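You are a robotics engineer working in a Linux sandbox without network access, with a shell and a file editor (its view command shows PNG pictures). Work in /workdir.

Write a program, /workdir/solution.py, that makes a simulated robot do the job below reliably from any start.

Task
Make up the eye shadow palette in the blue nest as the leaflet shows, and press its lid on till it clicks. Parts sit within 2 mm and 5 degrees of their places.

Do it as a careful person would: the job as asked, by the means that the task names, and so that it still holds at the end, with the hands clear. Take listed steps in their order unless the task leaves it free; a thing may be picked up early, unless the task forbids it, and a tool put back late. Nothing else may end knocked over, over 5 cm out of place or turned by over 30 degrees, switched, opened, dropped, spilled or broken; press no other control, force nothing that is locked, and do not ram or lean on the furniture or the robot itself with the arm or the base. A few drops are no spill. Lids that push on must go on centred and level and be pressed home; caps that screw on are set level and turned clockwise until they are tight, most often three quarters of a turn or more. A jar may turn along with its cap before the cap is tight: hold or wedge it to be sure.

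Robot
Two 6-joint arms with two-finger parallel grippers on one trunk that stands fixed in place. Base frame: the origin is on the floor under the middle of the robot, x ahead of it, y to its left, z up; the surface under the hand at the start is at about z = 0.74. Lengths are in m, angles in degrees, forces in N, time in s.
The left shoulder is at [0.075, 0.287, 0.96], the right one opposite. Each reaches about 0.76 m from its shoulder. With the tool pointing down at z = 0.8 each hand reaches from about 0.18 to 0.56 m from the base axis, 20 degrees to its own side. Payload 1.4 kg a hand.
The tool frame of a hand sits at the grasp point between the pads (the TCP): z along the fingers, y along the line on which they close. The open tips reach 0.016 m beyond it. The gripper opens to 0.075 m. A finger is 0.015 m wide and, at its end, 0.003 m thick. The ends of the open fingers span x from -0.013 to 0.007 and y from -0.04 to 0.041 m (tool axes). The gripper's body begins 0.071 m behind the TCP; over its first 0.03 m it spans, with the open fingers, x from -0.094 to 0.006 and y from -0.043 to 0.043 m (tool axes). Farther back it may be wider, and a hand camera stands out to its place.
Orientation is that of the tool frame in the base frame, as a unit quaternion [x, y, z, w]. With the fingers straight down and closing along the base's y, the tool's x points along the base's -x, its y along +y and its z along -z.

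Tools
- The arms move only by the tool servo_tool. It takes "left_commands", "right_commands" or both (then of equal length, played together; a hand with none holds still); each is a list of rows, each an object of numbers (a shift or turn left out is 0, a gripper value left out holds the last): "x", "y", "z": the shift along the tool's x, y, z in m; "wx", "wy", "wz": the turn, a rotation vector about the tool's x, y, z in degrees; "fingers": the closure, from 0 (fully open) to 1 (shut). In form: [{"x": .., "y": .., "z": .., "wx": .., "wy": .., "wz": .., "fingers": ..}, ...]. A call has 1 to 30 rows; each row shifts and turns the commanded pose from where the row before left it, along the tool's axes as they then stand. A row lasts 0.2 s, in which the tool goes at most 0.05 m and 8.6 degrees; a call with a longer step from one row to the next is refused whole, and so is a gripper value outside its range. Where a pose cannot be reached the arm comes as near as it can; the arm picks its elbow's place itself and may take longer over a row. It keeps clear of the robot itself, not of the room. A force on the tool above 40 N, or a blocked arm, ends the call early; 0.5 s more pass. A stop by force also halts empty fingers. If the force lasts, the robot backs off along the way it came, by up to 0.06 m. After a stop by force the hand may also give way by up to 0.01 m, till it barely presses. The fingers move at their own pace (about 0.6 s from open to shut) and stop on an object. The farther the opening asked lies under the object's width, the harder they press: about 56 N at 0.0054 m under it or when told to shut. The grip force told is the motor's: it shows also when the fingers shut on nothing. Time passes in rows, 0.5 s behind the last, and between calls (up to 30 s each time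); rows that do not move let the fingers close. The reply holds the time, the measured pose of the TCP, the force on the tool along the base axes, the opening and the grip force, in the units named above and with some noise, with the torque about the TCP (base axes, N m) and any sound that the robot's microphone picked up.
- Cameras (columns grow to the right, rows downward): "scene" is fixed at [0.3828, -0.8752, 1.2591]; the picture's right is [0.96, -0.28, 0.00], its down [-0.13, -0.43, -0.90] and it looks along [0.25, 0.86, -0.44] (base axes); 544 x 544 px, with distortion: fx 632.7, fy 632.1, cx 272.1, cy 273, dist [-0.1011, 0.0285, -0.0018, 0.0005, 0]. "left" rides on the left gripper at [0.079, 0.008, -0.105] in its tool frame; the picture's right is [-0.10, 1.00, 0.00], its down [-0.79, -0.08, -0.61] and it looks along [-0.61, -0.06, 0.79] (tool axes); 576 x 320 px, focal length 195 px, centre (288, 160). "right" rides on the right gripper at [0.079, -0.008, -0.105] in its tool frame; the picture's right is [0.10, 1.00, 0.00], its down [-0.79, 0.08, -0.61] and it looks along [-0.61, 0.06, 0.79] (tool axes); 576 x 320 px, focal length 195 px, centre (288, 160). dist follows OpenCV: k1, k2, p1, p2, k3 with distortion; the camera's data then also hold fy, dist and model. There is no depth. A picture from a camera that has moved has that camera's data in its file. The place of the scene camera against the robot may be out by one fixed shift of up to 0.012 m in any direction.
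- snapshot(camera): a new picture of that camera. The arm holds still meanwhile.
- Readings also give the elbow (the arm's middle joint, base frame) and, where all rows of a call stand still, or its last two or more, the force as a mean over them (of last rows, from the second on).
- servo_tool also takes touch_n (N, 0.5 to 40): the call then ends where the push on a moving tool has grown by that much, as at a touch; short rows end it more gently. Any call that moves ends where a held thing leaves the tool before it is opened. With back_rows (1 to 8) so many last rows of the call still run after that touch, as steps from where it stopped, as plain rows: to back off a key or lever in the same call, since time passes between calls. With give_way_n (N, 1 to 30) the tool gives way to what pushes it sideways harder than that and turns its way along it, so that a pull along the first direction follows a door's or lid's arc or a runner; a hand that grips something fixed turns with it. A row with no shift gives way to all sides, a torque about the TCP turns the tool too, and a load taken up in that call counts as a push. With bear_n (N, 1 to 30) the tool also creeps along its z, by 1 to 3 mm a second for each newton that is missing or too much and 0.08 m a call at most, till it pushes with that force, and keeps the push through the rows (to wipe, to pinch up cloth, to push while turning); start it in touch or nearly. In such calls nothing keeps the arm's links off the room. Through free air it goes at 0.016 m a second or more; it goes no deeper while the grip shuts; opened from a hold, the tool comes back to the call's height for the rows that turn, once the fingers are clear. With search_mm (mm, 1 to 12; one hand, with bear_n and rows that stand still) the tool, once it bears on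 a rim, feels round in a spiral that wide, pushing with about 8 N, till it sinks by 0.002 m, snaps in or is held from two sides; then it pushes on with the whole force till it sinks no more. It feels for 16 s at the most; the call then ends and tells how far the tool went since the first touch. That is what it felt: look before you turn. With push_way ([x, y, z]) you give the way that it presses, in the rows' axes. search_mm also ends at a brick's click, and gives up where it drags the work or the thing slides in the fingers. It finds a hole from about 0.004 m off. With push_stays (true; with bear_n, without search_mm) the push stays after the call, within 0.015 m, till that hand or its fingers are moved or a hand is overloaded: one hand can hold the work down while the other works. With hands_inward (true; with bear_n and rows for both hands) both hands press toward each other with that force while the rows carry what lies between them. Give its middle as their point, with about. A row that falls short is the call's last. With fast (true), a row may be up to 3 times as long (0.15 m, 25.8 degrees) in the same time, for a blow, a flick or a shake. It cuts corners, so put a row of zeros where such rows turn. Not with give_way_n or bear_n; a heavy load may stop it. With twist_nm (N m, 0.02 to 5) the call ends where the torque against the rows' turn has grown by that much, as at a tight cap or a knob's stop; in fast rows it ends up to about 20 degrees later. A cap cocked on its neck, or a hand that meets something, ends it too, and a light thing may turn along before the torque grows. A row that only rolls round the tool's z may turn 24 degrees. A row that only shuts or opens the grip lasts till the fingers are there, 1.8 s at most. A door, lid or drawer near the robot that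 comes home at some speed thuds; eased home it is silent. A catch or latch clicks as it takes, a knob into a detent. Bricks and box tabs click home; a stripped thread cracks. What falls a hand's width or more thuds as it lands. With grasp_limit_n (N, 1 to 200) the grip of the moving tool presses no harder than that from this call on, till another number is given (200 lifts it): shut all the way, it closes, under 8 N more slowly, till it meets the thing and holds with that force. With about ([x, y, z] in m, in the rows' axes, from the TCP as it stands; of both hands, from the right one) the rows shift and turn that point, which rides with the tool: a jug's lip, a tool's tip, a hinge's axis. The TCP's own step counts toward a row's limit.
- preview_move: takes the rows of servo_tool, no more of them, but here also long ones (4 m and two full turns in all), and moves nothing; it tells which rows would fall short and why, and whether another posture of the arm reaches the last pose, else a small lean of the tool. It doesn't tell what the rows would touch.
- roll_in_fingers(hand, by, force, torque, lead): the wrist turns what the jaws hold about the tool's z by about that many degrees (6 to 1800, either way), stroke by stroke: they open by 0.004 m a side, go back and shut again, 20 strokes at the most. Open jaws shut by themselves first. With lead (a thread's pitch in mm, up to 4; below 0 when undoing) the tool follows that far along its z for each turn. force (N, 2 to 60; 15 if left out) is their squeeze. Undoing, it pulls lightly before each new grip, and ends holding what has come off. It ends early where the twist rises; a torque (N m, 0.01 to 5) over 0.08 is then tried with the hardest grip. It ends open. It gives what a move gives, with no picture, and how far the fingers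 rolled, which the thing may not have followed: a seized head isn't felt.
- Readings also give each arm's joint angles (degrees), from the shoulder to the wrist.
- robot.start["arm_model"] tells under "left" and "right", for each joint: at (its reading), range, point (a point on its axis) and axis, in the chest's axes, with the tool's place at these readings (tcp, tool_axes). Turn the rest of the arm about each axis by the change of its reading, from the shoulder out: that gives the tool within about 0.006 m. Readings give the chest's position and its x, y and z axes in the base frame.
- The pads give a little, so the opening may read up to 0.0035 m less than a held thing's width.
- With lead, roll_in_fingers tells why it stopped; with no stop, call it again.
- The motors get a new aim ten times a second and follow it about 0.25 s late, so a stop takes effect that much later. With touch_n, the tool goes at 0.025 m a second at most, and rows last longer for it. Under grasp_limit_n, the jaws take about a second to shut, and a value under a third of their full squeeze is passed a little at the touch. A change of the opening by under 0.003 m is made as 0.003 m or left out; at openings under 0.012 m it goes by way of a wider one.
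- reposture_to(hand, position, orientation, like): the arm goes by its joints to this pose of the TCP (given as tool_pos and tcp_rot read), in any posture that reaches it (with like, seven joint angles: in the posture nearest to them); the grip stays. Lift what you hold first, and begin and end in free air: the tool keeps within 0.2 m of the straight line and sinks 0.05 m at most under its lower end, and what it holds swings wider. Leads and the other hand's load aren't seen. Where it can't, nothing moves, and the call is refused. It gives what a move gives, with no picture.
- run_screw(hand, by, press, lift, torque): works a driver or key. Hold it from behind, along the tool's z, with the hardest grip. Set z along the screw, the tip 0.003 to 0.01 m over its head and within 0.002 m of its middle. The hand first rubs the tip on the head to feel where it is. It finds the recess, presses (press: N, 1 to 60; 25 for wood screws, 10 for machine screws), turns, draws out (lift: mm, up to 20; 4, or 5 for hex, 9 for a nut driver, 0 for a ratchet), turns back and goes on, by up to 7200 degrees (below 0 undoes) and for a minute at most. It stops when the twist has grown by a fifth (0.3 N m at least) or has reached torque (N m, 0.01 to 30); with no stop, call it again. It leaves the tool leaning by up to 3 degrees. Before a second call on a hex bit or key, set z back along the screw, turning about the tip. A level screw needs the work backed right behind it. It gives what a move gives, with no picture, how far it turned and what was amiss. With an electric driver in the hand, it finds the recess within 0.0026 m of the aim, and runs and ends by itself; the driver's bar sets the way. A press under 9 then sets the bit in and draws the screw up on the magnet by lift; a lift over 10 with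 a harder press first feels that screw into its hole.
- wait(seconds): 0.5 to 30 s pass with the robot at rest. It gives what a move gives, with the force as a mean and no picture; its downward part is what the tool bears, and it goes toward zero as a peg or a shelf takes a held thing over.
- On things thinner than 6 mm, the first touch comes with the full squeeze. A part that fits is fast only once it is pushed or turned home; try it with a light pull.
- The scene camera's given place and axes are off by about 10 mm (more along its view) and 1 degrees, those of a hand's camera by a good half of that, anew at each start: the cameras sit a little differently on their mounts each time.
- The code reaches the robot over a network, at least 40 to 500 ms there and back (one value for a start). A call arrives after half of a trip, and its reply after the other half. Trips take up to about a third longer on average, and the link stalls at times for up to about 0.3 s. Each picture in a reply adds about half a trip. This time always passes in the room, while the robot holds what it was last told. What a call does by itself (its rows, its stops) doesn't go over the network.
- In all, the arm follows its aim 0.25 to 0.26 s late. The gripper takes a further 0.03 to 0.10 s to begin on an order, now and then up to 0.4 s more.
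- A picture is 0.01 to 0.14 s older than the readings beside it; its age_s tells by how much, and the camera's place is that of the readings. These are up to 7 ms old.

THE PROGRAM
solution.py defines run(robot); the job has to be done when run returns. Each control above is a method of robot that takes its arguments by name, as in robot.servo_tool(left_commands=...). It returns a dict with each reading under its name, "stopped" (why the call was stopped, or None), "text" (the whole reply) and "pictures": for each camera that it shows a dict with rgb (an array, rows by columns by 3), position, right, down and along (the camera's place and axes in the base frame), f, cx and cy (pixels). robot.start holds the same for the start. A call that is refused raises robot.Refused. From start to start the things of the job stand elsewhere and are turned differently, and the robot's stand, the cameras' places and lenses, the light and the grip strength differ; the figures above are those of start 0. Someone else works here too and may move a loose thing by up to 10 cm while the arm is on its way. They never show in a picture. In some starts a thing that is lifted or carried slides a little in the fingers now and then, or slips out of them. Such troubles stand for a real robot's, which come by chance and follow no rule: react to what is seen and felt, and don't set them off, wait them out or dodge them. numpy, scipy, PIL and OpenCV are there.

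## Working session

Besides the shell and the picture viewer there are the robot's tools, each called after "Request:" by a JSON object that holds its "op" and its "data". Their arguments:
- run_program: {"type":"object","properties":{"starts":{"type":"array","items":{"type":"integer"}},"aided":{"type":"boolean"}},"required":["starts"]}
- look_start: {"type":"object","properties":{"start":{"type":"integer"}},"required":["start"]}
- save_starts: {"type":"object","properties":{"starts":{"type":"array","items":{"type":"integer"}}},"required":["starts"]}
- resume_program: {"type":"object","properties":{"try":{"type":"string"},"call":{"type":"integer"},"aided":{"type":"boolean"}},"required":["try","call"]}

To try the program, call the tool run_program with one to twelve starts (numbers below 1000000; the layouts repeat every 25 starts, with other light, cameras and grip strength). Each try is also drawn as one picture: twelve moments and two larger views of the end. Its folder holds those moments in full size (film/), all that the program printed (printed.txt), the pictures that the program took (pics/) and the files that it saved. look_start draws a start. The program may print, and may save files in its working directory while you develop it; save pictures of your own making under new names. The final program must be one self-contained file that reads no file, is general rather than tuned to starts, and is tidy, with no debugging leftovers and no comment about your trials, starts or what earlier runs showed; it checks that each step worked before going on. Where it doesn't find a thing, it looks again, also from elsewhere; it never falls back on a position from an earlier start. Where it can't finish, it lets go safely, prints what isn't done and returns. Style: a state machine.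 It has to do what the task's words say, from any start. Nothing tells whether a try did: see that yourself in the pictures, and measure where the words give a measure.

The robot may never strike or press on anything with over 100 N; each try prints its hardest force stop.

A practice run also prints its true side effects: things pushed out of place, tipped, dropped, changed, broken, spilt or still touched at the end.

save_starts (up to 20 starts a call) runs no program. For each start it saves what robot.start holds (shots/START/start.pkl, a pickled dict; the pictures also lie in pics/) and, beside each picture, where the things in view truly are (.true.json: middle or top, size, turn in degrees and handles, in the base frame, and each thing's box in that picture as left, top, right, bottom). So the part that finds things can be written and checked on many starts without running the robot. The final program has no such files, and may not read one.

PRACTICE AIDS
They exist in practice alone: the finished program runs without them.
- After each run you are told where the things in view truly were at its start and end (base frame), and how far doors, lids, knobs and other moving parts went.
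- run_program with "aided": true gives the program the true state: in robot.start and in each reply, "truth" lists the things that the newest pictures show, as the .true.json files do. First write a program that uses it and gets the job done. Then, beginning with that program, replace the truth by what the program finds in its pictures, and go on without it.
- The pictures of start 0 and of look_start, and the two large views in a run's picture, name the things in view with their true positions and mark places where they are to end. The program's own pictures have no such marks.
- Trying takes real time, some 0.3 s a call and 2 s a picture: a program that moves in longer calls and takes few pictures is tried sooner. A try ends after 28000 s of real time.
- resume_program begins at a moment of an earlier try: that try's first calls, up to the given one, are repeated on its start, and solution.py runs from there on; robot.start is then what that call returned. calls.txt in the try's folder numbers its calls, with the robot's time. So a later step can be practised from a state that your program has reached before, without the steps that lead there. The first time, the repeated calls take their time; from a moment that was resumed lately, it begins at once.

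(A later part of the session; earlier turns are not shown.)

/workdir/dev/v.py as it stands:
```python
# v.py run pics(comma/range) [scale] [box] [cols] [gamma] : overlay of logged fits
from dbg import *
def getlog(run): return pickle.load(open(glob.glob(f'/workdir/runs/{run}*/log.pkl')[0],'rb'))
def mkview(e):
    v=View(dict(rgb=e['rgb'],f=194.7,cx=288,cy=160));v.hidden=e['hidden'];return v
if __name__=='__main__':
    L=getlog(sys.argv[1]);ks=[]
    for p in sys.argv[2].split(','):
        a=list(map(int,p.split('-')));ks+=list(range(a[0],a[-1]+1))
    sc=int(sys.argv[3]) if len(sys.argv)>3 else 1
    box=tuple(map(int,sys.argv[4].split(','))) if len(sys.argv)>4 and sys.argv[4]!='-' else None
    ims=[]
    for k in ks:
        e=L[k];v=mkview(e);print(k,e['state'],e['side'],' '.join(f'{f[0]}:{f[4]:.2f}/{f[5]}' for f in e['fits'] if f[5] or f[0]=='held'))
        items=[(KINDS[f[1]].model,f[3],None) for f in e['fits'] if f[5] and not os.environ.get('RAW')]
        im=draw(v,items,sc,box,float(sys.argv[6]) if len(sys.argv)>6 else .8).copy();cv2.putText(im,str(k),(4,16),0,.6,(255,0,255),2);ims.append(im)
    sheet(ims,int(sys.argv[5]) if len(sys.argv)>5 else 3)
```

Request:
{"op": "run_program", "data": {"starts": [3,10,11,13,15,16,17,18,20,21,22,23], "aided": true}}

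```text
start 3: the program ran to its end; ended at 791 s after 429 calls; force stops 0; side effects: none; picture: runs/036_start3/film.png
truly, at the start (base frame, m): palette nest middle [0.439, -0.026, 0.748], turned 49.0 degrees; palette case middle [0.413, 0.27, 0.757], turned -70.0 degrees; palette insert middle [0.496, 0.3, 0.757], turned -70.0 degrees; eye shadow pan middle [0.619, -0.268, 0.756], turned -93.0 degrees; eye shadow pan middle [0.616, -0.336, 0.756], turned -93.0 degrees; eye shadow pan middle [0.613, -0.403, 0.756], turned -93.0 degrees; eye shadow pan middle [0.54, -0.264, 0.756], turned -93.0 degrees; eye shadow pan middle [0.536, -0.332, 0.756], turned -93.0 degrees; eye shadow pan middle [0.533, -0.4, 0.756], turned -93.0 degrees; shadow applicator middle [0.451, -0.328, 0.756], turned -93.0 degrees; palette lid middle [0.579, 0.331, 0.757], turned -70.0 degrees; yellow t-shirt middle [0.31, -0.686, 0.775], its own corners (two of the hem, then the upper outer ends) [[0.305, -0.767, 0.742], [0.287, -0.691, 0.741], [0.408, -0.67, 0.741], [0.237, -0.747, 0.743]], the middle of its top edge [0.362, -0.594, 0.742], 17% lying open; first palette tray middle [0.496, 0.3, 0.75], turned -70.0 degrees; second palette tray middle [0.531, -0.332, 0.746], turned -93.0 degrees
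truly, at the end (base frame, m): palette nest middle [0.439, -0.025, 0.748], turned 49.0 degrees; palette case middle [0.434, -0.02, 0.757], turned -131.0 degrees; palette insert middle [0.434, -0.02, 0.761], turned 49.0 degrees; eye shadow pan middle [0.437, -0.005, 0.765], turned -131.0 degrees; eye shadow pan middle [0.386, -0.064, 0.765], turned -131.0 degrees; eye shadow pan middle [0.472, 0.034, 0.765], turned -131.0 degrees; eye shadow pan middle [0.403, -0.044, 0.765], turned -131.0 degrees; eye shadow pan middle [0.455, 0.015, 0.765], turned -131.0 degrees; eye shadow pan middle [0.42, -0.025, 0.765], turned -131.0 degrees; shadow applicator middle [0.447, -0.03, 0.765], turned 49.0 degrees; palette lid middle [0.434, -0.02, 0.767], turned -132.0 degrees; first palette tray middle [0.496, 0.3, 0.75], turned -70.0 degrees; second palette tray middle [0.531, -0.332, 0.746], turned -93.0 degrees; yellow t-shirt middle [0.31, -0.686, 0.775], its own corners (two of the hem, then the upper outer ends) [[0.305, -0.767, 0.742], [0.287, -0.691, 0.741], [0.408, -0.67, 0.741], [0.237, -0.747, 0.743]], the middle of its top edge [0.362, -0.594, 0.742], 17% lying open; gift box middle [0.19, 0.74, 0.885], turned 0.0 degrees; small parcel middle [0.4, 0.8, 0.9], turned 0.0 degrees
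The case left the fingers.

start 10: the program ran to its end; ended at 927 s after 414 calls; force stops 0; side effects: none; picture: runs/036_start10/film.png
truly, at the start (base frame, m): palette nest middle [0.413, -0.019, 0.748], turned -42.0 degrees; palette case middle [0.412, 0.249, 0.757], turned -69.0 degrees; palette insert middle [0.494, 0.28, 0.757], turned -69.0 degrees; eye shadow pan middle [0.642, -0.261, 0.756], turned -92.0 degrees; eye shadow pan middle [0.64, -0.329, 0.756], turned -92.0 degrees; eye shadow pan middle [0.637, -0.397, 0.756], turned -92.0 degrees; eye shadow pan middle [0.562, -0.258, 0.756], turned -92.0 degrees; eye shadow pan middle [0.56, -0.326, 0.756], turned -92.0 degrees; eye shadow pan middle [0.557, -0.394, 0.756], turned -92.0 degrees; shadow applicator middle [0.475, -0.323, 0.756], turned -92.0 degrees; palette lid middle [0.577, 0.312, 0.757], turned -69.0 degrees; yellow t-shirt middle [0.31, -0.686, 0.775], its own corners (two of the hem, then the upper outer ends) [[0.305, -0.767, 0.742], [0.287, -0.691, 0.741], [0.408, -0.67, 0.741], [0.237, -0.747, 0.743]], the middle of its top edge [0.362, -0.594, 0.742], 17% lying open; first palette tray middle [0.494, 0.28, 0.75], turned -69.0 degrees; second palette tray middle [0.555, -0.326, 0.746], turned -92.0 degrees
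truly, at the end (base frame, m): palette nest middle [0.413, -0.019, 0.748], turned -42.0 degrees; palette case middle [0.418, -0.014, 0.757], turned -42.0 degrees; palette insert middle [0.418, -0.014, 0.761], turned -41.0 degrees; eye shadow pan middle [0.433, -0.017, 0.765], turned -42.0 degrees; eye shadow pan middle [0.373, 0.035, 0.765], turned -41.0 degrees; eye shadow pan middle [0.471, -0.051, 0.765], turned -41.0 degrees; eye shadow pan middle [0.394, 0.017, 0.765], turned 139.0 degrees; eye shadow pan middle [0.451, -0.034, 0.765], turned 138.0 degrees; eye shadow pan middle [0.413, 0.0, 0.765], turned 139.0 degrees; shadow applicator middle [0.408, -0.025, 0.765], turned 139.0 degrees; palette lid middle [0.418, -0.014, 0.767], turned 139.0 degrees; first palette tray middle [0.494, 0.28, 0.75], turned -69.0 degrees; second palette tray middle [0.555, -0.326, 0.746], turned -92.0 degrees; yellow t-shirt middle [0.31, -0.686, 0.775], its own corners (two of the hem, then the upper outer ends) [[0.305, -0.767, 0.742], [0.287, -0.691, 0.741], [0.408, -0.67, 0.741], [0.237, -0.747, 0.743]], the middle of its top edge [0.362, -0.594, 0.742], 17% lying open; gift box middle [0.19, 0.74, 0.885], turned 0.0 degrees; small parcel middle [0.4, 0.8, 0.9], turned 0.0 degrees
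truly, parts that move: gift box lid turns from 0 (shut) to 115 (open) degrees: 110 at the start, 110 to 110 on the way, 110 at the end

start 11: the program ran to its end; ended at 745 s after 356 calls; force stops 0; side effects: none; picture: runs/036_start11/film.png
truly, at the start (base frame, m): palette nest middle [0.426, 0.096, 0.748], turned 151.0 degrees; palette case middle [0.443, 0.456, 0.757], turned -95.0 degrees; palette insert middle [0.53, 0.448, 0.757], turned -95.0 degrees; eye shadow pan middle [0.614, -0.197, 0.756], turned -95.0 degrees; eye shadow pan middle [0.608, -0.264, 0.756], turned -95.0 degrees; eye shadow pan middle [0.601, -0.332, 0.756], turned -95.0 degrees; eye shadow pan middle [0.535, -0.189, 0.756], turned -95.0 degrees; eye shadow pan middle [0.528, -0.257, 0.756], turned -95.0 degrees; eye shadow pan middle [0.522, -0.324, 0.756], turned -95.0 degrees; shadow applicator middle [0.444, -0.249, 0.756], turned -95.0 degrees; palette lid middle [0.618, 0.441, 0.757], turned -95.0 degrees; yellow t-shirt middle [0.31, -0.586, 0.775], its own corners (two of the hem, then the upper outer ends) [[0.305, -0.667, 0.742], [0.287, -0.591, 0.741], [0.408, -0.57, 0.741], [0.237, -0.647, 0.743]], the middle of its top edge [0.362, -0.494, 0.742], 17% lying open; second palette tray middle [0.523, -0.256, 0.746], turned -95.0 degrees; first palette tray middle [0.53, 0.448, 0.75], turned -95.0 degrees
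truly, at the end (base frame, m): palette nest middle [0.426, 0.096, 0.748], turned 151.0 degrees; palette case middle [0.422, 0.09, 0.757], turned 151.0 degrees; palette insert middle [0.421, 0.09, 0.761], turned 151.0 degrees; eye shadow pan middle [0.614, -0.197, 0.756], turned -95.0 degrees; eye shadow pan middle [0.454, 0.026, 0.769], turned -30.0 degrees; eye shadow pan middle [0.601, -0.332, 0.756], turned -95.0 degrees; eye shadow pan middle [0.535, -0.189, 0.756], turned -95.0 degrees; eye shadow pan middle [0.528, -0.257, 0.756], turned -95.0 degrees; eye shadow pan middle [0.522, -0.324, 0.756], turned -95.0 degrees; shadow applicator middle [0.444, -0.249, 0.756], turned -95.0 degrees; palette lid middle [0.618, 0.441, 0.757], turned -95.0 degrees; yellow t-shirt middle [0.31, -0.586, 0.775], its own corners (two of the hem, then the upper outer ends) [[0.305, -0.667, 0.742], [0.287, -0.591, 0.741], [0.408, -0.57, 0.741], [0.237, -0.647, 0.743]], the middle of its top edge [0.362, -0.494, 0.742], 17% lying open; first palette tray middle [0.53, 0.448, 0.75], turned -95.0 degrees; second palette tray middle [0.523, -0.256, 0.746], turned -95.0 degrees
Stopped: too many tries to find what is needed for the cream
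Not done: cream, pink, gold, brown, purple, green, applicator, lid, pressing the lid on

start 13: the program ran to its end; ended at 832 s after 412 calls; force stops 0; side effects: none; picture: runs/036_start13/film.png
truly, at the start (base frame, m): palette nest middle [0.399, 0.009, 0.748], turned -139.0 degrees; palette case middle [0.424, 0.363, 0.757], turned -97.0 degrees; palette insert middle [0.511, 0.352, 0.757], turned -97.0 degrees; eye shadow pan middle [0.576, -0.248, 0.756], turned -89.0 degrees; eye shadow pan middle [0.578, -0.316, 0.756], turned -89.0 degrees; eye shadow pan middle [0.58, -0.384, 0.756], turned -89.0 degrees; eye shadow pan middle [0.496, -0.25, 0.756], turned -89.0 degrees; eye shadow pan middle [0.498, -0.318, 0.756], turned -89.0 degrees; eye shadow pan middle [0.5, -0.386, 0.756], turned -89.0 degrees; shadow applicator middle [0.413, -0.32, 0.756], turned -89.0 degrees; palette lid middle [0.598, 0.341, 0.757], turned -97.0 degrees; yellow t-shirt middle [0.31, -0.686, 0.775], its own corners (two of the hem, then the upper outer ends) [[0.305, -0.767, 0.742], [0.287, -0.691, 0.741], [0.408, -0.67, 0.741], [0.237, -0.747, 0.743]], the middle of its top edge [0.362, -0.594, 0.742], 17% lying open; second palette tray middle [0.493, -0.318, 0.746], turned -89.0 degrees; first palette tray middle [0.511, 0.352, 0.75], turned -97.0 degrees
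truly, at the end (base frame, m): palette nest middle [0.399, 0.009, 0.748], turned -139.0 degrees; palette case middle [0.405, 0.003, 0.757], turned 41.0 degrees; palette insert middle [0.406, 0.004, 0.761], turned -139.0 degrees; eye shadow pan middle [0.401, -0.01, 0.765], turned -139.0 degrees; eye shadow pan middle [0.459, 0.041, 0.765], turned 41.0 degrees; eye shadow pan middle [0.361, -0.043, 0.765], turned -139.0 degrees; eye shadow pan middle [0.439, 0.024, 0.765], turned -139.0 degrees; eye shadow pan middle [0.38, -0.027, 0.765], turned -139.0 degrees; eye shadow pan middle [0.42, 0.007, 0.765], turned -139.0 degrees; shadow applicator middle [0.395, 0.016, 0.765], turned -139.0 degrees; palette lid middle [0.405, 0.003, 0.767], turned 41.0 degrees; second palette tray middle [0.493, -0.318, 0.746], turned -89.0 degrees; first palette tray middle [0.511, 0.352, 0.75], turned -97.0 degrees; yellow t-shirt middle [0.31, -0.686, 0.775], its own corners (two of the hem, then the upper outer ends) [[0.305, -0.767, 0.742], [0.287, -0.691, 0.741], [0.408, -0.67, 0.741], [0.237, -0.747, 0.743]], the middle of its top edge [0.362, -0.594, 0.742], 17% lying open; small parcel middle [0.4, 0.8, 0.9], turned 0.0 degrees

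start 15: the program ran to its end; ended at 801 s after 372 calls; force stops 0; side effects: none; picture: runs/036_start15/film.png
truly, at the start (base frame, m): palette nest middle [0.479, 0.05, 0.748], turned -113.0 degrees; palette case middle [0.444, 0.373, 0.757], turned -105.0 degrees; palette insert middle [0.529, 0.351, 0.757], turned -105.0 degrees; eye shadow pan middle [0.632, -0.269, 0.756], turned -100.0 degrees; eye shadow pan middle [0.62, -0.336, 0.756], turned -100.0 degrees; eye shadow pan middle [0.608, -0.403, 0.756], turned -100.0 degrees; eye shadow pan middle [0.553, -0.256, 0.756], turned -100.0 degrees; eye shadow pan middle [0.541, -0.323, 0.756], turned -100.0 degrees; eye shadow pan middle [0.53, -0.39, 0.756], turned -100.0 degrees; shadow applicator middle [0.458, -0.308, 0.756], turned -100.0 degrees; palette lid middle [0.614, 0.329, 0.757], turned -105.0 degrees; yellow t-shirt middle [0.31, -0.686, 0.775], its own corners (two of the hem, then the upper outer ends) [[0.305, -0.767, 0.742], [0.287, -0.691, 0.741], [0.408, -0.67, 0.741], [0.237, -0.747, 0.743]], the middle of its top edge [0.362, -0.594, 0.742], 17% lying open; first palette tray middle [0.529, 0.351, 0.75], turned -105.0 degrees; second palette tray middle [0.536, -0.322, 0.746], turned -100.0 degrees
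truly, at the end (base frame, m): palette nest middle [0.479, 0.051, 0.748], turned -113.0 degrees; palette case middle [0.486, 0.047, 0.757], turned 67.0 degrees; palette insert middle [0.486, 0.047, 0.761], turned -113.0 degrees; eye shadow pan middle [0.487, 0.033, 0.765], turned -113.0 degrees; eye shadow pan middle [0.518, 0.104, 0.765], turned 67.0 degrees; eye shadow pan middle [0.467, -0.016, 0.765], turned -113.0 degrees; eye shadow pan middle [0.508, 0.08, 0.765], turned 67.0 degrees; eye shadow pan middle [0.478, 0.008, 0.765], turned -113.0 degrees; eye shadow pan middle [0.498, 0.056, 0.765], turned -113.0 degrees; shadow applicator middle [0.471, 0.053, 0.765], turned -113.0 degrees; palette lid middle [0.486, 0.047, 0.767], turned -113.0 degrees; second palette tray middle [0.537, -0.322, 0.746], turned -100.0 degrees; first palette tray middle [0.529, 0.351, 0.75], turned -105.0 degrees; yellow t-shirt middle [0.31, -0.686, 0.775], its own corners (two of the hem, then the upper outer ends) [[0.305, -0.767, 0.742], [0.287, -0.691, 0.741], [0.408, -0.67, 0.741], [0.237, -0.747, 0.743]], the middle of its top edge [0.362, -0.594, 0.742], 17% lying open; gift box middle [0.19, 0.74, 0.885], turned 0.0 degrees; small parcel middle [0.4, 0.8, 0.9], turned 0.0 degrees
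truly, parts that move: gift box lid turns from 0 (shut) to 115 (open) degrees: 110 at the start, 110 to 110 on the way, 110 at the end

start 16: the program ran to its end; ended at 1177 s after 620 calls; force stops 0; side effects: none; picture: runs/036_start16/film.png
truly, at the start (base frame, m): palette nest middle [0.466, 0.016, 0.748], turned 46.0 degrees; palette case middle [0.48, 0.37, 0.757], turned -111.0 degrees; palette insert middle [0.562, 0.338, 0.757], turned -111.0 degrees; eye shadow pan middle [0.64, -0.313, 0.756], turned -95.0 degrees; eye shadow pan middle [0.634, -0.381, 0.756], turned -95.0 degrees; eye shadow pan middle [0.629, -0.449, 0.756], turned -95.0 degrees; eye shadow pan middle [0.56, -0.307, 0.756], turned -95.0 degrees; eye shadow pan middle [0.554, -0.375, 0.756], turned -95.0 degrees; eye shadow pan middle [0.549, -0.442, 0.756], turned -95.0 degrees; shadow applicator middle [0.47, -0.368, 0.756], turned -95.0 degrees; palette lid middle [0.644, 0.306, 0.757], turned -111.0 degrees; yellow t-shirt middle [0.31, -0.686, 0.775], its own corners (two of the hem, then the upper outer ends) [[0.305, -0.767, 0.742], [0.287, -0.691, 0.741], [0.408, -0.67, 0.741], [0.237, -0.747, 0.743]], the middle of its top edge [0.362, -0.594, 0.742], 17% lying open; second palette tray middle [0.549, -0.374, 0.746], turned -95.0 degrees; first palette tray middle [0.562, 0.338, 0.75], turned -111.0 degrees; first tester stand tray middle [0.46, -0.626, 0.551], turned -90.0 degrees
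truly, at the end (base frame, m): palette nest middle [0.466, 0.016, 0.748], turned 46.0 degrees; palette case middle [0.46, 0.021, 0.757], turned -134.0 degrees; palette insert middle [0.46, 0.021, 0.761], turned 46.0 degrees; eye shadow pan middle [0.464, 0.035, 0.765], turned -135.0 degrees; eye shadow pan middle [0.41, -0.022, 0.765], turned -134.0 degrees; eye shadow pan middle [0.5, 0.072, 0.765], turned 46.0 degrees; eye shadow pan middle [0.428, -0.003, 0.765], turned -134.0 degrees; eye shadow pan middle [0.482, 0.054, 0.765], turned -134.0 degrees; eye shadow pan middle [0.446, 0.017, 0.765], turned 46.0 degrees; shadow applicator middle [0.471, 0.01, 0.765], turned -134.0 degrees; palette lid middle [0.46, 0.021, 0.767], turned -135.0 degrees; second palette tray middle [0.55, -0.374, 0.746], turned -95.0 degrees; first palette tray middle [0.562, 0.338, 0.75], turned -111.0 degrees; yellow t-shirt middle [0.31, -0.686, 0.775], its own corners (two of the hem, then the upper outer ends) [[0.305, -0.767, 0.742], [0.287, -0.691, 0.741], [0.408, -0.67, 0.741], [0.237, -0.747, 0.743]], the middle of its top edge [0.362, -0.594, 0.742], 17% lying open; gift box middle [0.19, 0.74, 0.885], turned 0.0 degrees; small parcel middle [0.4, 0.8, 0.9], turned 0.0 degrees

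start 17: the program ran to its end; ended at 880 s after 438 calls; force stops 0; side effects: none; picture: runs/036_start17/film.png
truly, at the start (base frame, m): palette nest middle [0.444, 0.046, 0.748], turned -25.0 degrees; palette case middle [0.413, 0.355, 0.757], turned -74.0 degrees; palette insert middle [0.497, 0.38, 0.757], turned -74.0 degrees; eye shadow pan middle [0.622, -0.211, 0.756], turned -88.0 degrees; eye shadow pan middle [0.624, -0.279, 0.756], turned -88.0 degrees; eye shadow pan middle [0.626, -0.347, 0.756], turned -88.0 degrees; eye shadow pan middle [0.542, -0.214, 0.756], turned -88.0 degrees; eye shadow pan middle [0.544, -0.282, 0.756], turned -88.0 degrees; eye shadow pan middle [0.546, -0.35, 0.756], turned -88.0 degrees; shadow applicator middle [0.459, -0.284, 0.756], turned -88.0 degrees; palette lid middle [0.582, 0.405, 0.757], turned -74.0 degrees; yellow t-shirt middle [0.31, -0.586, 0.775], its own corners (two of the hem, then the upper outer ends) [[0.305, -0.667, 0.742], [0.287, -0.591, 0.741], [0.408, -0.57, 0.741], [0.237, -0.647, 0.743]], the middle of its top edge [0.362, -0.494, 0.742], 17% lying open; first palette tray middle [0.497, 0.38, 0.75], turned -74.0 degrees; second palette tray middle [0.539, -0.282, 0.746], turned -88.0 degrees
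truly, at the end (base frame, m): palette nest middle [0.444, 0.046, 0.748], turned -25.0 degrees; palette case middle [0.449, 0.054, 0.757], turned 155.0 degrees; palette insert middle [0.448, 0.054, 0.761], turned -25.0 degrees; eye shadow pan middle [0.463, 0.055, 0.765], turned -26.0 degrees; eye shadow pan middle [0.392, 0.089, 0.765], turned -25.0 degrees; eye shadow pan middle [0.51, 0.033, 0.765], turned -26.0 degrees; eye shadow pan middle [0.416, 0.078, 0.765], turned -25.0 degrees; eye shadow pan middle [0.486, 0.044, 0.765], turned 154.0 degrees; eye shadow pan middle [0.439, 0.066, 0.765], turned -25.0 degrees; shadow applicator middle [0.441, 0.04, 0.765], turned 155.0 degrees; palette lid middle [0.449, 0.054, 0.767], turned 154.0 degrees; yellow t-shirt middle [0.31, -0.586, 0.775], its own corners (two of the hem, then the upper outer ends) [[0.305, -0.667, 0.742], [0.287, -0.591, 0.741], [0.408, -0.57, 0.741], [0.237, -0.647, 0.743]], the middle of its top edge [0.362, -0.494, 0.742], 17% lying open; first palette tray middle [0.497, 0.38, 0.75], turned -74.0 degrees; second palette tray middle [0.54, -0.282, 0.746], turned -88.0 degrees

start 18: the program ran to its end; ended at 1477 s after 642 calls; force stops 0; side effects: none; picture: runs/036_start18/film.png
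truly, at the start (base frame, m): palette nest middle [0.449, 0.011, 0.748], turned -93.0 degrees; palette case middle [0.454, 0.379, 0.757], turned -113.0 degrees; palette insert middle [0.535, 0.344, 0.757], turned -113.0 degrees; eye shadow pan middle [0.63, -0.259, 0.756], turned -106.0 degrees; eye shadow pan middle [0.611, -0.324, 0.756], turned -106.0 degrees; eye shadow pan middle [0.592, -0.39, 0.756], turned -106.0 degrees; eye shadow pan middle [0.553, -0.237, 0.756], turned -106.0 degrees; eye shadow pan middle [0.534, -0.302, 0.756], turned -106.0 degrees; eye shadow pan middle [0.515, -0.367, 0.756], turned -106.0 degrees; shadow applicator middle [0.452, -0.278, 0.756], turned -106.0 degrees; palette lid middle [0.615, 0.31, 0.757], turned -113.0 degrees; yellow t-shirt middle [0.31, -0.686, 0.775], its own corners (two of the hem, then the upper outer ends) [[0.305, -0.767, 0.742], [0.287, -0.691, 0.741], [0.408, -0.67, 0.741], [0.237, -0.747, 0.743]], the middle of its top edge [0.362, -0.594, 0.742], 17% lying open; first palette tray middle [0.535, 0.344, 0.75], turned -113.0 degrees; second palette tray middle [0.529, -0.301, 0.746], turned -106.0 degrees
truly, at the end (base frame, m): palette nest middle [0.45, 0.011, 0.748], turned -93.0 degrees; palette case middle [0.458, 0.01, 0.757], turned 87.0 degrees; palette insert middle [0.459, 0.01, 0.761], turned -93.0 degrees; eye shadow pan middle [0.465, -0.003, 0.765], turned -93.0 degrees; eye shadow pan middle [0.468, 0.075, 0.765], turned -93.0 degrees; eye shadow pan middle [0.462, -0.055, 0.765], turned -93.0 degrees; eye shadow pan middle [0.467, 0.048, 0.765], turned -93.0 degrees; eye shadow pan middle [0.465, -0.03, 0.765], turned -93.0 degrees; eye shadow pan middle [0.466, 0.023, 0.765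], turned -93.0 degrees; shadow applicator middle [0.443, 0.009, 0.765], turned -92.0 degrees; palette lid middle [0.439, -0.057, 0.768], turned 177.0 degrees; second palette tray middle [0.529, -0.301, 0.746], turned -106.0 degrees; first palette tray middle [0.535, 0.344, 0.75], turned -113.0 degrees; yellow t-shirt middle [0.31, -0.686, 0.775], its own corners (two of the hem, then the upper outer ends) [[0.305, -0.767, 0.742], [0.287, -0.691, 0.741], [0.408, -0.67, 0.741], [0.237, -0.747, 0.743]], the middle of its top edge [0.362, -0.594, 0.742], 17% lying open; gift box middle [0.19, 0.74, 0.885], turned 0.0 degrees; small parcel middle [0.4, 0.8, 0.9], turned 0.0 degrees
truly, parts that move: gift box lid turns from 0 (shut) to 115 (open) degrees: 110 at the start, 110 to 110 on the way, 110 at the end
Stopped: too many tries to find what is needed for the lid
Not done: lid, pressing the lid on

start 20: the program ran to its end; ended at 824 s after 400 calls; force stops 1, the hardest at 40 N; side effects: none; picture: runs/036_start20/film.png
truly, at the start (base frame, m): palette nest middle [0.421, -0.058, 0.748], turned 23.0 degrees; palette case middle [0.458, 0.232, 0.757], turned -76.0 degrees; palette insert middle [0.543, 0.253, 0.757], turned -76.0 degrees; eye shadow pan middle [0.577, -0.351, 0.756], turned -89.0 degrees; eye shadow pan middle [0.578, -0.419, 0.756], turned -89.0 degrees; eye shadow pan middle [0.578, -0.487, 0.756], turned -89.0 degrees; eye shadow pan middle [0.497, -0.352, 0.756], turned -89.0 degrees; eye shadow pan middle [0.498, -0.42, 0.756], turned -89.0 degrees; eye shadow pan middle [0.498, -0.488, 0.756], turned -89.0 degrees; shadow applicator middle [0.413, -0.421, 0.756], turned -89.0 degrees; palette lid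 middle [0.629, 0.274, 0.757], turned -76.0 degrees; yellow t-shirt middle [0.31, -0.786, 0.775], its own corners (two of the hem, then the upper outer ends) [[0.305, -0.867, 0.742], [0.287, -0.791, 0.741], [0.408, -0.77, 0.741], [0.237, -0.847, 0.743]], the middle of its top edge [0.362, -0.694, 0.742], 17% lying open; first palette tray middle [0.543, 0.253, 0.75], turned -76.0 degrees; second palette tray middle [0.493, -0.42, 0.746], turned -89.0 degrees
truly, at the end (base frame, m): palette nest middle [0.421, -0.058, 0.748], turned 23.0 degrees; palette case middle [0.418, -0.051, 0.757], turned 23.0 degrees; palette insert middle [0.419, -0.051, 0.761], turned 23.0 degrees; eye shadow pan middle [0.428, -0.041, 0.765], turned -157.0 degrees; eye shadow pan middle [0.356, -0.07, 0.765], turned -157.0 degrees; eye shadow pan middle [0.579, -0.487, 0.756], turned -89.0 degrees; eye shadow pan middle [0.38, -0.06, 0.765], turned -157.0 degrees; eye shadow pan middle [0.488, -0.421, 0.756], turned -89.0 degrees; eye shadow pan middle [0.404, -0.05, 0.765], turned 23.0 degrees; shadow applicator middle [0.413, -0.421, 0.756], turned -89.0 degrees; palette lid middle [0.629, 0.274, 0.757], turned -76.0 degrees; second palette tray middle [0.493, -0.42, 0.746], turned -89.0 degrees; gift box middle [0.19, 0.64, 0.885], turned 0.0 degrees; small parcel middle [0.4, 0.7, 0.9], turned 0.0 degrees; gift box lid middle [0.19, 0.717, 0.977], turned to 110.0 degrees (shut 0.0, open 115.0); first palette tray middle [0.543, 0.253, 0.75], turned -76.0 degrees
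truly, parts that move: gift box lid turns from 0 (shut) to 115 (open) degrees: 110 at the start, 110 to 110 on the way, 110 at the end
Stopped: too many tries to reach the purple
Not done: purple, green, applicator, lid, pressing the lid on

start 21: the program ran to its end; ended at 820 s after 366 calls; force stops 0; side effects: none; picture: runs/036_start21/film.png
truly, at the start (base frame, m): palette nest middle [0.431, 0.01, 0.748], turned 27.0 degrees; palette case middle [0.419, 0.34, 0.757], turned -86.0 degrees; palette insert middle [0.506, 0.346, 0.757], turned -86.0 degrees; eye shadow pan middle [0.615, -0.286, 0.756], turned -112.0 degrees; eye shadow pan middle [0.589, -0.349, 0.756], turned -112.0 degrees; eye shadow pan middle [0.564, -0.412, 0.756], turned -112.0 degrees; eye shadow pan middle [0.541, -0.256, 0.756], turned -112.0 degrees; eye shadow pan middle [0.515, -0.319, 0.756], turned -112.0 degrees; eye shadow pan middle [0.49, -0.382, 0.756], turned -112.0 degrees; shadow applicator middle [0.437, -0.287, 0.756], turned -112.0 degrees; palette lid middle [0.594, 0.352, 0.757], turned -86.0 degrees; yellow t-shirt middle [0.31, -0.686, 0.775], its own corners (two of the hem, then the upper outer ends) [[0.305, -0.767, 0.742], [0.287, -0.691, 0.741], [0.408, -0.67, 0.741], [0.237, -0.747, 0.743]], the middle of its top edge [0.362, -0.594, 0.742], 17% lying open; second palette tray middle [0.511, -0.317, 0.746], turned -112.0 degrees; first palette tray middle [0.506, 0.346, 0.75], turned -86.0 degrees
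truly, at the end (base frame, m): palette nest middle [0.431, 0.01, 0.748], turned 27.0 degrees; palette case middle [0.428, 0.017, 0.757], turned -153.0 degrees; palette insert middle [0.429, 0.016, 0.761], turned 26.0 degrees; eye shadow pan middle [0.437, 0.028, 0.766], turned 26.0 degrees; eye shadow pan middle [0.367, -0.007, 0.765], turned 26.0 degrees; eye shadow pan middle [0.483, 0.052, 0.766], turned -153.0 degrees; eye shadow pan middle [0.39, 0.005, 0.766], turned -154.0 degrees; eye shadow pan middle [0.46, 0.04, 0.766], turned -154.0 degrees; eye shadow pan middle [0.414, 0.017, 0.766], turned -154.0 degrees; shadow applicator middle [0.436, 0.002, 0.765], turned -154.0 degrees; palette lid middle [0.428, 0.017, 0.767], turned 26.0 degrees; second palette tray middle [0.511, -0.317, 0.746], turned -112.0 degrees; first palette tray middle [0.506, 0.346, 0.75], turned -86.0 degrees; yellow t-shirt middle [0.31, -0.686, 0.775], its own corners (two of the hem, then the upper outer ends) [[0.305, -0.767, 0.742], [0.287, -0.691, 0.741], [0.408, -0.67, 0.741], [0.237, -0.747, 0.743]], the middle of its top edge [0.362, -0.594, 0.742], 17% lying open
truly, parts that move: gift box lid turns from 0 (shut) to 115 (open) degrees: 110 at the start, 110 to 110 on the way, 110 at the end

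start 22: the program ran to its end; ended at 855 s after 382 calls; force stops 0; side effects: none; picture: runs/036_start22/film.png
truly, at the start (base frame, m): palette nest middle [0.384, -0.03, 0.748], turned -1.0 degrees; palette case middle [0.431, 0.206, 0.757], turned -91.0 degrees; palette insert middle [0.519, 0.204, 0.757], turned -91.0 degrees; eye shadow pan middle [0.61, -0.289, 0.756], turned -96.0 degrees; eye shadow pan middle [0.604, -0.357, 0.756], turned -96.0 degrees; eye shadow pan middle [0.597, -0.425, 0.756], turned -96.0 degrees; eye shadow pan middle [0.531, -0.282, 0.756], turned -96.0 degrees; eye shadow pan middle [0.524, -0.349, 0.756], turned -96.0 degrees; eye shadow pan middle [0.517, -0.417, 0.756], turned -96.0 degrees; shadow applicator middle [0.439, -0.341, 0.756], turned -96.0 degrees; palette lid middle [0.607, 0.202, 0.757], turned -91.0 degrees; gift box middle [0.19, 0.69, 0.885], turned 0.0 degrees; yellow t-shirt middle [0.31, -0.736, 0.775], its own corners (two of the hem, then the upper outer ends) [[0.305, -0.817, 0.742], [0.287, -0.741, 0.741], [0.408, -0.72, 0.741], [0.237, -0.797, 0.743]], the middle of its top edge [0.362, -0.644, 0.742], 17% lying open; small parcel middle [0.4, 0.75, 0.9], turned 0.0 degrees; gift box lid middle [0.19, 0.767, 0.977], turned to 110.0 degrees (shut 0.0, open 115.0); first palette tray middle [0.519, 0.204, 0.75], turned -91.0 degrees
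truly, at the end (base frame, m): palette nest middle [0.384, -0.03, 0.748], turned -1.0 degrees; palette case middle [0.384, -0.022, 0.757], turned 179.0 degrees; palette insert middle [0.384, -0.022, 0.761], turned -1.0 degrees; eye shadow pan middle [0.397, -0.016, 0.765], turned -1.0 degrees; eye shadow pan middle [0.319, -0.014, 0.766], turned -1.0 degrees; eye shadow pan middle [0.449, -0.016, 0.766], turned -1.0 degrees; eye shadow pan middle [0.345, -0.015, 0.766], turned 179.0 degrees; eye shadow pan middle [0.422, -0.016, 0.765], turned 179.0 degrees; eye shadow pan middle [0.37, -0.015, 0.765], turned 179.0 degrees; shadow applicator middle [0.382, -0.037, 0.765], turned 179.0 degrees; palette lid middle [0.384, -0.022, 0.767], turned 179.0 degrees; second palette tray middle [0.519, -0.349, 0.746], turned -96.0 degrees; gift box middle [0.19, 0.69, 0.885], turned 0.0 degrees; first palette tray middle [0.519, 0.204, 0.75], turned -91.0 degrees; small parcel middle [0.4, 0.75, 0.9], turned 0.0 degrees; yellow t-shirt middle [0.31, -0.736, 0.775], its own corners (two of the hem, then the upper outer ends) [[0.305, -0.817, 0.742], [0.287, -0.741, 0.741], [0.408, -0.72, 0.741], [0.237, -0.797, 0.743]], the middle of its top edge [0.362, -0.644, 0.742], 17% lying open
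truly, parts that move: gift box lid turns from 0 (shut) to 115 (open) degrees: 110 at the start, 110 to 110 on the way, 110 at the end

start 23: the program ran to its end; ended at 907 s after 488 calls; force stops 0; side effects: none; picture: runs/036_start23/film.png
truly, at the start (base frame, m): palette nest middle [0.457, -0.067, 0.748], turned 38.0 degrees; palette case middle [0.471, 0.285, 0.757], turned -70.0 degrees; palette insert middle [0.554, 0.315, 0.757], turned -70.0 degrees; eye shadow pan middle [0.596, -0.278, 0.756], turned -81.0 degrees; eye shadow pan middle [0.607, -0.345, 0.756], turned -81.0 degrees; eye shadow pan middle [0.618, -0.413, 0.756], turned -81.0 degrees; eye shadow pan middle [0.517, -0.291, 0.756], turned -81.0 degrees; eye shadow pan middle [0.528, -0.358, 0.756], turned -81.0 degrees; eye shadow pan middle [0.538, -0.425, 0.756], turned -81.0 degrees; shadow applicator middle [0.444, -0.371, 0.756], turned -81.0 degrees; palette lid middle [0.637, 0.344, 0.757], turned -70.0 degrees; yellow t-shirt middle [0.31, -0.686, 0.775], its own corners (two of the hem, then the upper outer ends) [[0.305, -0.767, 0.742], [0.287, -0.691, 0.741], [0.408, -0.67, 0.741], [0.237, -0.747, 0.743]], the middle of its top edge [0.362, -0.594, 0.742], 17% lying open; second palette tray middle [0.523, -0.359, 0.746], turned -81.0 degrees; first palette tray middle [0.554, 0.315, 0.75], turned -70.0 degrees
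truly, at the end (base frame, m): palette nest middle [0.456, -0.067, 0.748], turned 38.0 degrees; palette case middle [0.452, -0.06, 0.757], turned -142.0 degrees; palette insert middle [0.452, -0.061, 0.761], turned 38.0 degrees; eye shadow pan middle [0.458, -0.047, 0.765], turned -142.0 degrees; eye shadow pan middle [0.396, -0.094, 0.765], turned -142.0 degrees; eye shadow pan middle [0.499, -0.015, 0.766], turned -142.0 degrees; eye shadow pan middle [0.417, -0.078, 0.765], turned -142.0 degrees; eye shadow pan middle [0.478, -0.031, 0.766], turned -142.0 degrees; eye shadow pan middle [0.437, -0.063, 0.765], turned 38.0 degrees; shadow applicator middle [0.461, -0.072, 0.765], turned -142.0 degrees; palette lid middle [0.452, -0.06, 0.767], turned -142.0 degrees; second palette tray middle [0.523, -0.359, 0.746], turned -81.0 degrees; first palette tray middle [0.554, 0.315, 0.75], turned -70.0 degrees; yellow t-shirt middle [0.31, -0.686, 0.775], its own corners (two of the hem, then the upper outer ends) [[0.305, -0.767, 0.742], [0.287, -0.691, 0.741], [0.408, -0.67, 0.741], [0.237, -0.747, 0.743]], the middle of its top edge [0.362, -0.594, 0.742], 17% lying open; gift box middle [0.19, 0.74, 0.885], turned 0.0 degrees
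The insert left the fingers.
```

```bash
cd /workdir; python dev/stat.py 036
```

```text
036_start10 None:S4 case: inse:S1 crea:S1A3o5g3P1d6I2 pink:o2d2 gold:o3d2 brow:d2 purp:d3 gree:o3g2d3 appl:o3 lid:d2 None:
036_start11 None:S4 case:d4 inse:S1 crea:S12A12o3g2d13
      Stopped: too many tries to find what is needed for the cream
      Not done: cream, pink, gold, brown, purple, green, applicator, lid, pressing the lid on
036_start13 None:S4 case: inse:S1 crea:o2 pink:d3 gold:d3 brow:A3o7g4P2d2 purp:o2g2 gree:o3d2 appl: lid:S1o3 None:
036_start15 None:S4 case:o2 inse:S1d2 crea:A2o6g3P1 pink:A2o2g2P1 gold:d3 brow:o3d2 purp:o2d2 gree:d3 appl:S1d2 lid:d4 None:
      STOP 66 stopped in row 4 (left hand): the held thing left the tool; the com
036_start16 None:S4 case: inse:o3d3 crea:S1A4o5g4P1d6I2 pink: gold:S1A3o8g4P1d7I2 brow:o3g2d3 purp:S1A3o7g5P1d7I2 gree:A2o2g2P1d2 appl:S4A5 lid:S2A2d2 None:
036_start17 None:S4 case:d2 inse:S1 crea: pink:d4 gold:o2g2 brow:o6g3 purp:A2o2g2P1d15I2 gree:o4d5 appl:S3A3 lid:o2d3 None:
036_start18 None:S3 case:d2 inse:S1A2o4g2P1 crea:o2d5 pink:d3 gold:o3d3 brow:o3 purp:d2 gree:o5d2 appl:S2A2o2d2 lid:S12
      Stopped: too many tries to find what is needed for the lid
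      Not done: lid, pressing the lid on
036_start20 None:S4 case:o2 inse: crea:o2d2 pink: gold:S1o2d2 brow:S1A4o13g5P2d28I3 purp:S12A12
      STOP 70 stopped in row 3 (left hand): the force on the tool passed its limi
      Stopped: too many tries to reach the purple
      Not done: purple, green, applicator, lid, pressing the lid on
036_start21 None:S4 case: inse:S1 crea:d2 pink:o3d4 gold:S1o2d2 brow:o2d2 purp:d2 gree:o5d6 appl:S1o2g2 lid:A2o4g2P1 None:
036_start22 None:S3 case: inse: crea:o5g3 pink:o2 gold:S1d2 brow:A2o14d4 purp:o3d2 gree:o2d5 appl:S1d2 lid:o5g2 None:
036_start23 None:S4 case: inse:S1A2o3g2 crea:o3g2d2 pink:S1 gold:S1o2d2 brow:d2 purp:d7 gree:A2o4g2P1d15I2 appl:S1A2o3g2P1d14I2 lid:A2o5g2P1 None:
      STOP 55 stopped in row 7 (left hand): the held thing left the tool; the com
      The insert left the fingers.
036_start3 None:S4 case:S1A2o2g2d2 inse:S1 crea:o3g2 pink:d3 gold: brow:o2d4 purp:A3o4g3P1d11I2 gree:d5 appl:S1A2I2 lid:d7 None:
      STOP 40 stopped in row 7 (left hand): the held thing left the tool; the com
      The case left the fingers.
```

```bash
cd /workdir && awk '/\[approach cream/,0' runs/036_start11/dev.txt | head -60 | cut -c1-130
```

```text
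[approach cream c76 p32]
  felt 15.0 1.0
  off [ 0.4 -0.4 -0.4  0.1  0.1 -0.1] 0.2
[grasp cream c85 p36]
  width 20.0 28.1
  rise [ 3.1 -0.4 -0.2]
[bring cream c90 p37]
  in hand [ 1.3  0.  -0.9  0.1  0.6  0. ]
  gauge [-2.2 11.1  8.  -1.2  0.4 -0.2]
  down  [ 0.6  6.8  2.5 -0.9  0.1  0.3] 2.7 [1.6 5.  0.2]
  down  [ 1.6  6.6  2.3 -0.7  0.1 -0. ] 2.4 [1.4 2.1 0.1]
  down  [ 3.   5.6  2.8 -1.   0.1  0.1] 3.0 [ 0.8 -0.3  0.1]
  down  [ 3.5  5.9  2.7 -0.7  0.1 -0. ] 2.9 [-0.2 -2.2  0. ]
  down  [ 4.5  7.1  2.6 -0.6 -0.   0.2] 2.8 [-1.4 -4.3  0. ]
  down  [ 2.6  5.6  2.6 -0.8  0.3 -0.1] 2.8 [-3. -5. -0.]
  down  [ 2.5  7.   2.6 -0.9  0.2  0.2] 2.8 [-3.9 -5.   0. ]
  down  [ 2.3  8.2  2.6 -0.6 -0.   0.2] 2.7 [-4.8 -5.  -0.1]
  down  [ 1.7  8.   2.4 -0.6  0.  -0.1] 2.5 [-5.  -5.  -0.2]
  down  [ 2.   8.4  2.4 -0.6  0.1 -0.1] 2.6 [-5.  -5.  -0.1]
  down  [ 2.4  9.3  2.4 -0.6  0.  -0. ] 2.6 [-5.  -5.  -0.1]
  down  [ 2.3  8.   1.5 -3.2 -0.1 -0. ] 2.2 [-5.  -5.  -0.1]
  down  [ 5.2 18.3  1.8 -0.7 -0.1 -0.1] 2.0 [-5.  -5.  -0.1]
[inspect cream c126 p53]
[search cream c133 p57]
  plan left 1 True (180, 8, 0, 0) [480.8  58. ]
[approach cream c138 p59]
[search cream c140 p60]
  plan left 1 True (180, 8, 0, 0) [479.7  56.9]
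[approach cream c144 p62]
[search cream c146 p63]
  plan left 1 True (180, 8, 0, 0) [479.6  56.6]
[approach cream c150 p65]
  off [ 0.2 -0.7 -2.2  0.2  0.1  0.4] 2.2
  off [-0.5 -0.5  0.4  0.1 -0.1  0.1] -0.4
[grasp cream c159 p69]
  width 21.6 0.1
[search cream c163 p69]
  plan left 1 True (180, 8, 0, 0) [479.8  57.5]
[approach cream c194 p83]
[search cream c197 p84]
  plan left 1 True (180, 8, 0, 0) [479.6  57.8]
[approach cream c214 p92]
[search cream c217 p93]
  plan left 1 True (180, 8, 0, 0) [479.4  58. ]
[approach cream c236 p102]
[search cream c239 p103]
  plan left 1 True (180, 8, 0, 0) [479.2  58.3]
[approach cream c258 p112]
[search cream c261 p113]
  plan left 1 True (180, 8, 0, 0) [479.1  58.4]
[approach cream c282 p123]
[search cream c285 p124]
  plan left 1 True (180, 8, 0, 0) [479.1  58.6]
[approach cream c306 p134]
[search cream c309 p135]
  plan left 1 True (180, 8, 0, 0) [479.1  58.7]
[approach cream c332 p146]
[search cream c335 p147]
  plan left 1 True (180, 8, 0, 0) [479.   58.7]
[approach cream c352 p155]
```

```bash
cd /workdir/dev && python v.py 036_start11 31,36-42,50-53 2 160,30,260,200 4 && cp /tmp/a.png /tmp/b.png; sed -n 1,34p ../runs/036_start11/dev.txt | tail -24
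```

```text
31 search cream right pink:1.00/26 cream:1.00/33 brown:1.00/29 green:1.00/38
36 grasp cream right held:1.00/18
37 bring cream right held:1.00/18 nest:0.90/291 case:0.92/18 insert:0.97/271
38 bring cream right held:0.65/12 held:1.00/19 nest:0.87/259 case:1.00/14 insert:0.96/216
39 bring cream right held:0.51/10 held:0.62/12 nest:0.89/266 case:1.00/9 insert:0.97/223
40 bring cream right held:0.94/16 nest:0.89/269 case:1.00/13 insert:0.97/222
41 bring cream right held:1.00/18 nest:0.88/262 case:1.00/12 insert:0.98/225
42 bring cream right held:1.00/18 nest:0.89/270 case:1.00/15 insert:0.98/227
50 bring cream right held:0.57/11 held:0.70/13 nest:0.89/263 case:0.74/10 insert:0.98/223
51 bring cream right held:0.51/10 held:0.76/14 nest:0.89/266 case:0.74/10 insert:0.98/217
52 bring cream right held:0.88/15 nest:0.88/243 case:1.00/12 insert:0.99/205
53 inspect cream right nest:0.88/256 case:1.00/12 insert:0.91/172 cream:0.38/7
  off [-0.5  0.3 -0.6 -0.  -0.1 -0.3] 0.6
[grasp case c28 p13]
  width 55.1 33.2
  rise [0.5 0.9 0.4]
[bring case c33 p14]
  in hand [-0.1  0.1  0.8  0.2 -0.2  0. ]
  down  [-0.5 -0.   2.  -0.9 -1.1  0.1] 4.0 [0. 0. 0.]
  down  [-0.6  2.2  4.   0.8 -0.1 -0.2] 4.5 [ 0.4  0.  -0. ]
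  down  [ 0.3  0.8  3.5  0.1 -0.3 -0. ] 4.0 [ 0.6 -0.9  0. ]
  down  [-0.1  0.3  0.5  0.9  0.1 -0.2] 1.1 [ 0.5 -1.2  0.1]
[inspect case c47 p20]
  lies  case [-0.   0.4  1.1  0.7 -0.5 -0.4]
  lies  case [-0.3  0.5  0.4  0.9 -0.2 -0.3]
  lies  case [-0.3  0.5  0.4  0.9 -0.2 -0.3]
  plan left 0 True (180, 0, 0, 14) [425.3  92.3]
[approach insert c50 p22]
  off [ 0.5  1.3 -0.4  0.2  0.2  0.2] 0.4
[grasp insert c57 p25]
  width 47.8 32.9
  rise [-0.   0.1  0.5]
[bring insert c62 p26]
  in hand [-0.7 -0.5  1.  -0.9 -0.3  0.1]
  down  [-0.7  0.8  0.1 -0.2  0.3  0.1] 0.6 [0. 0. 0.]
[inspect insert c70 p29]
```

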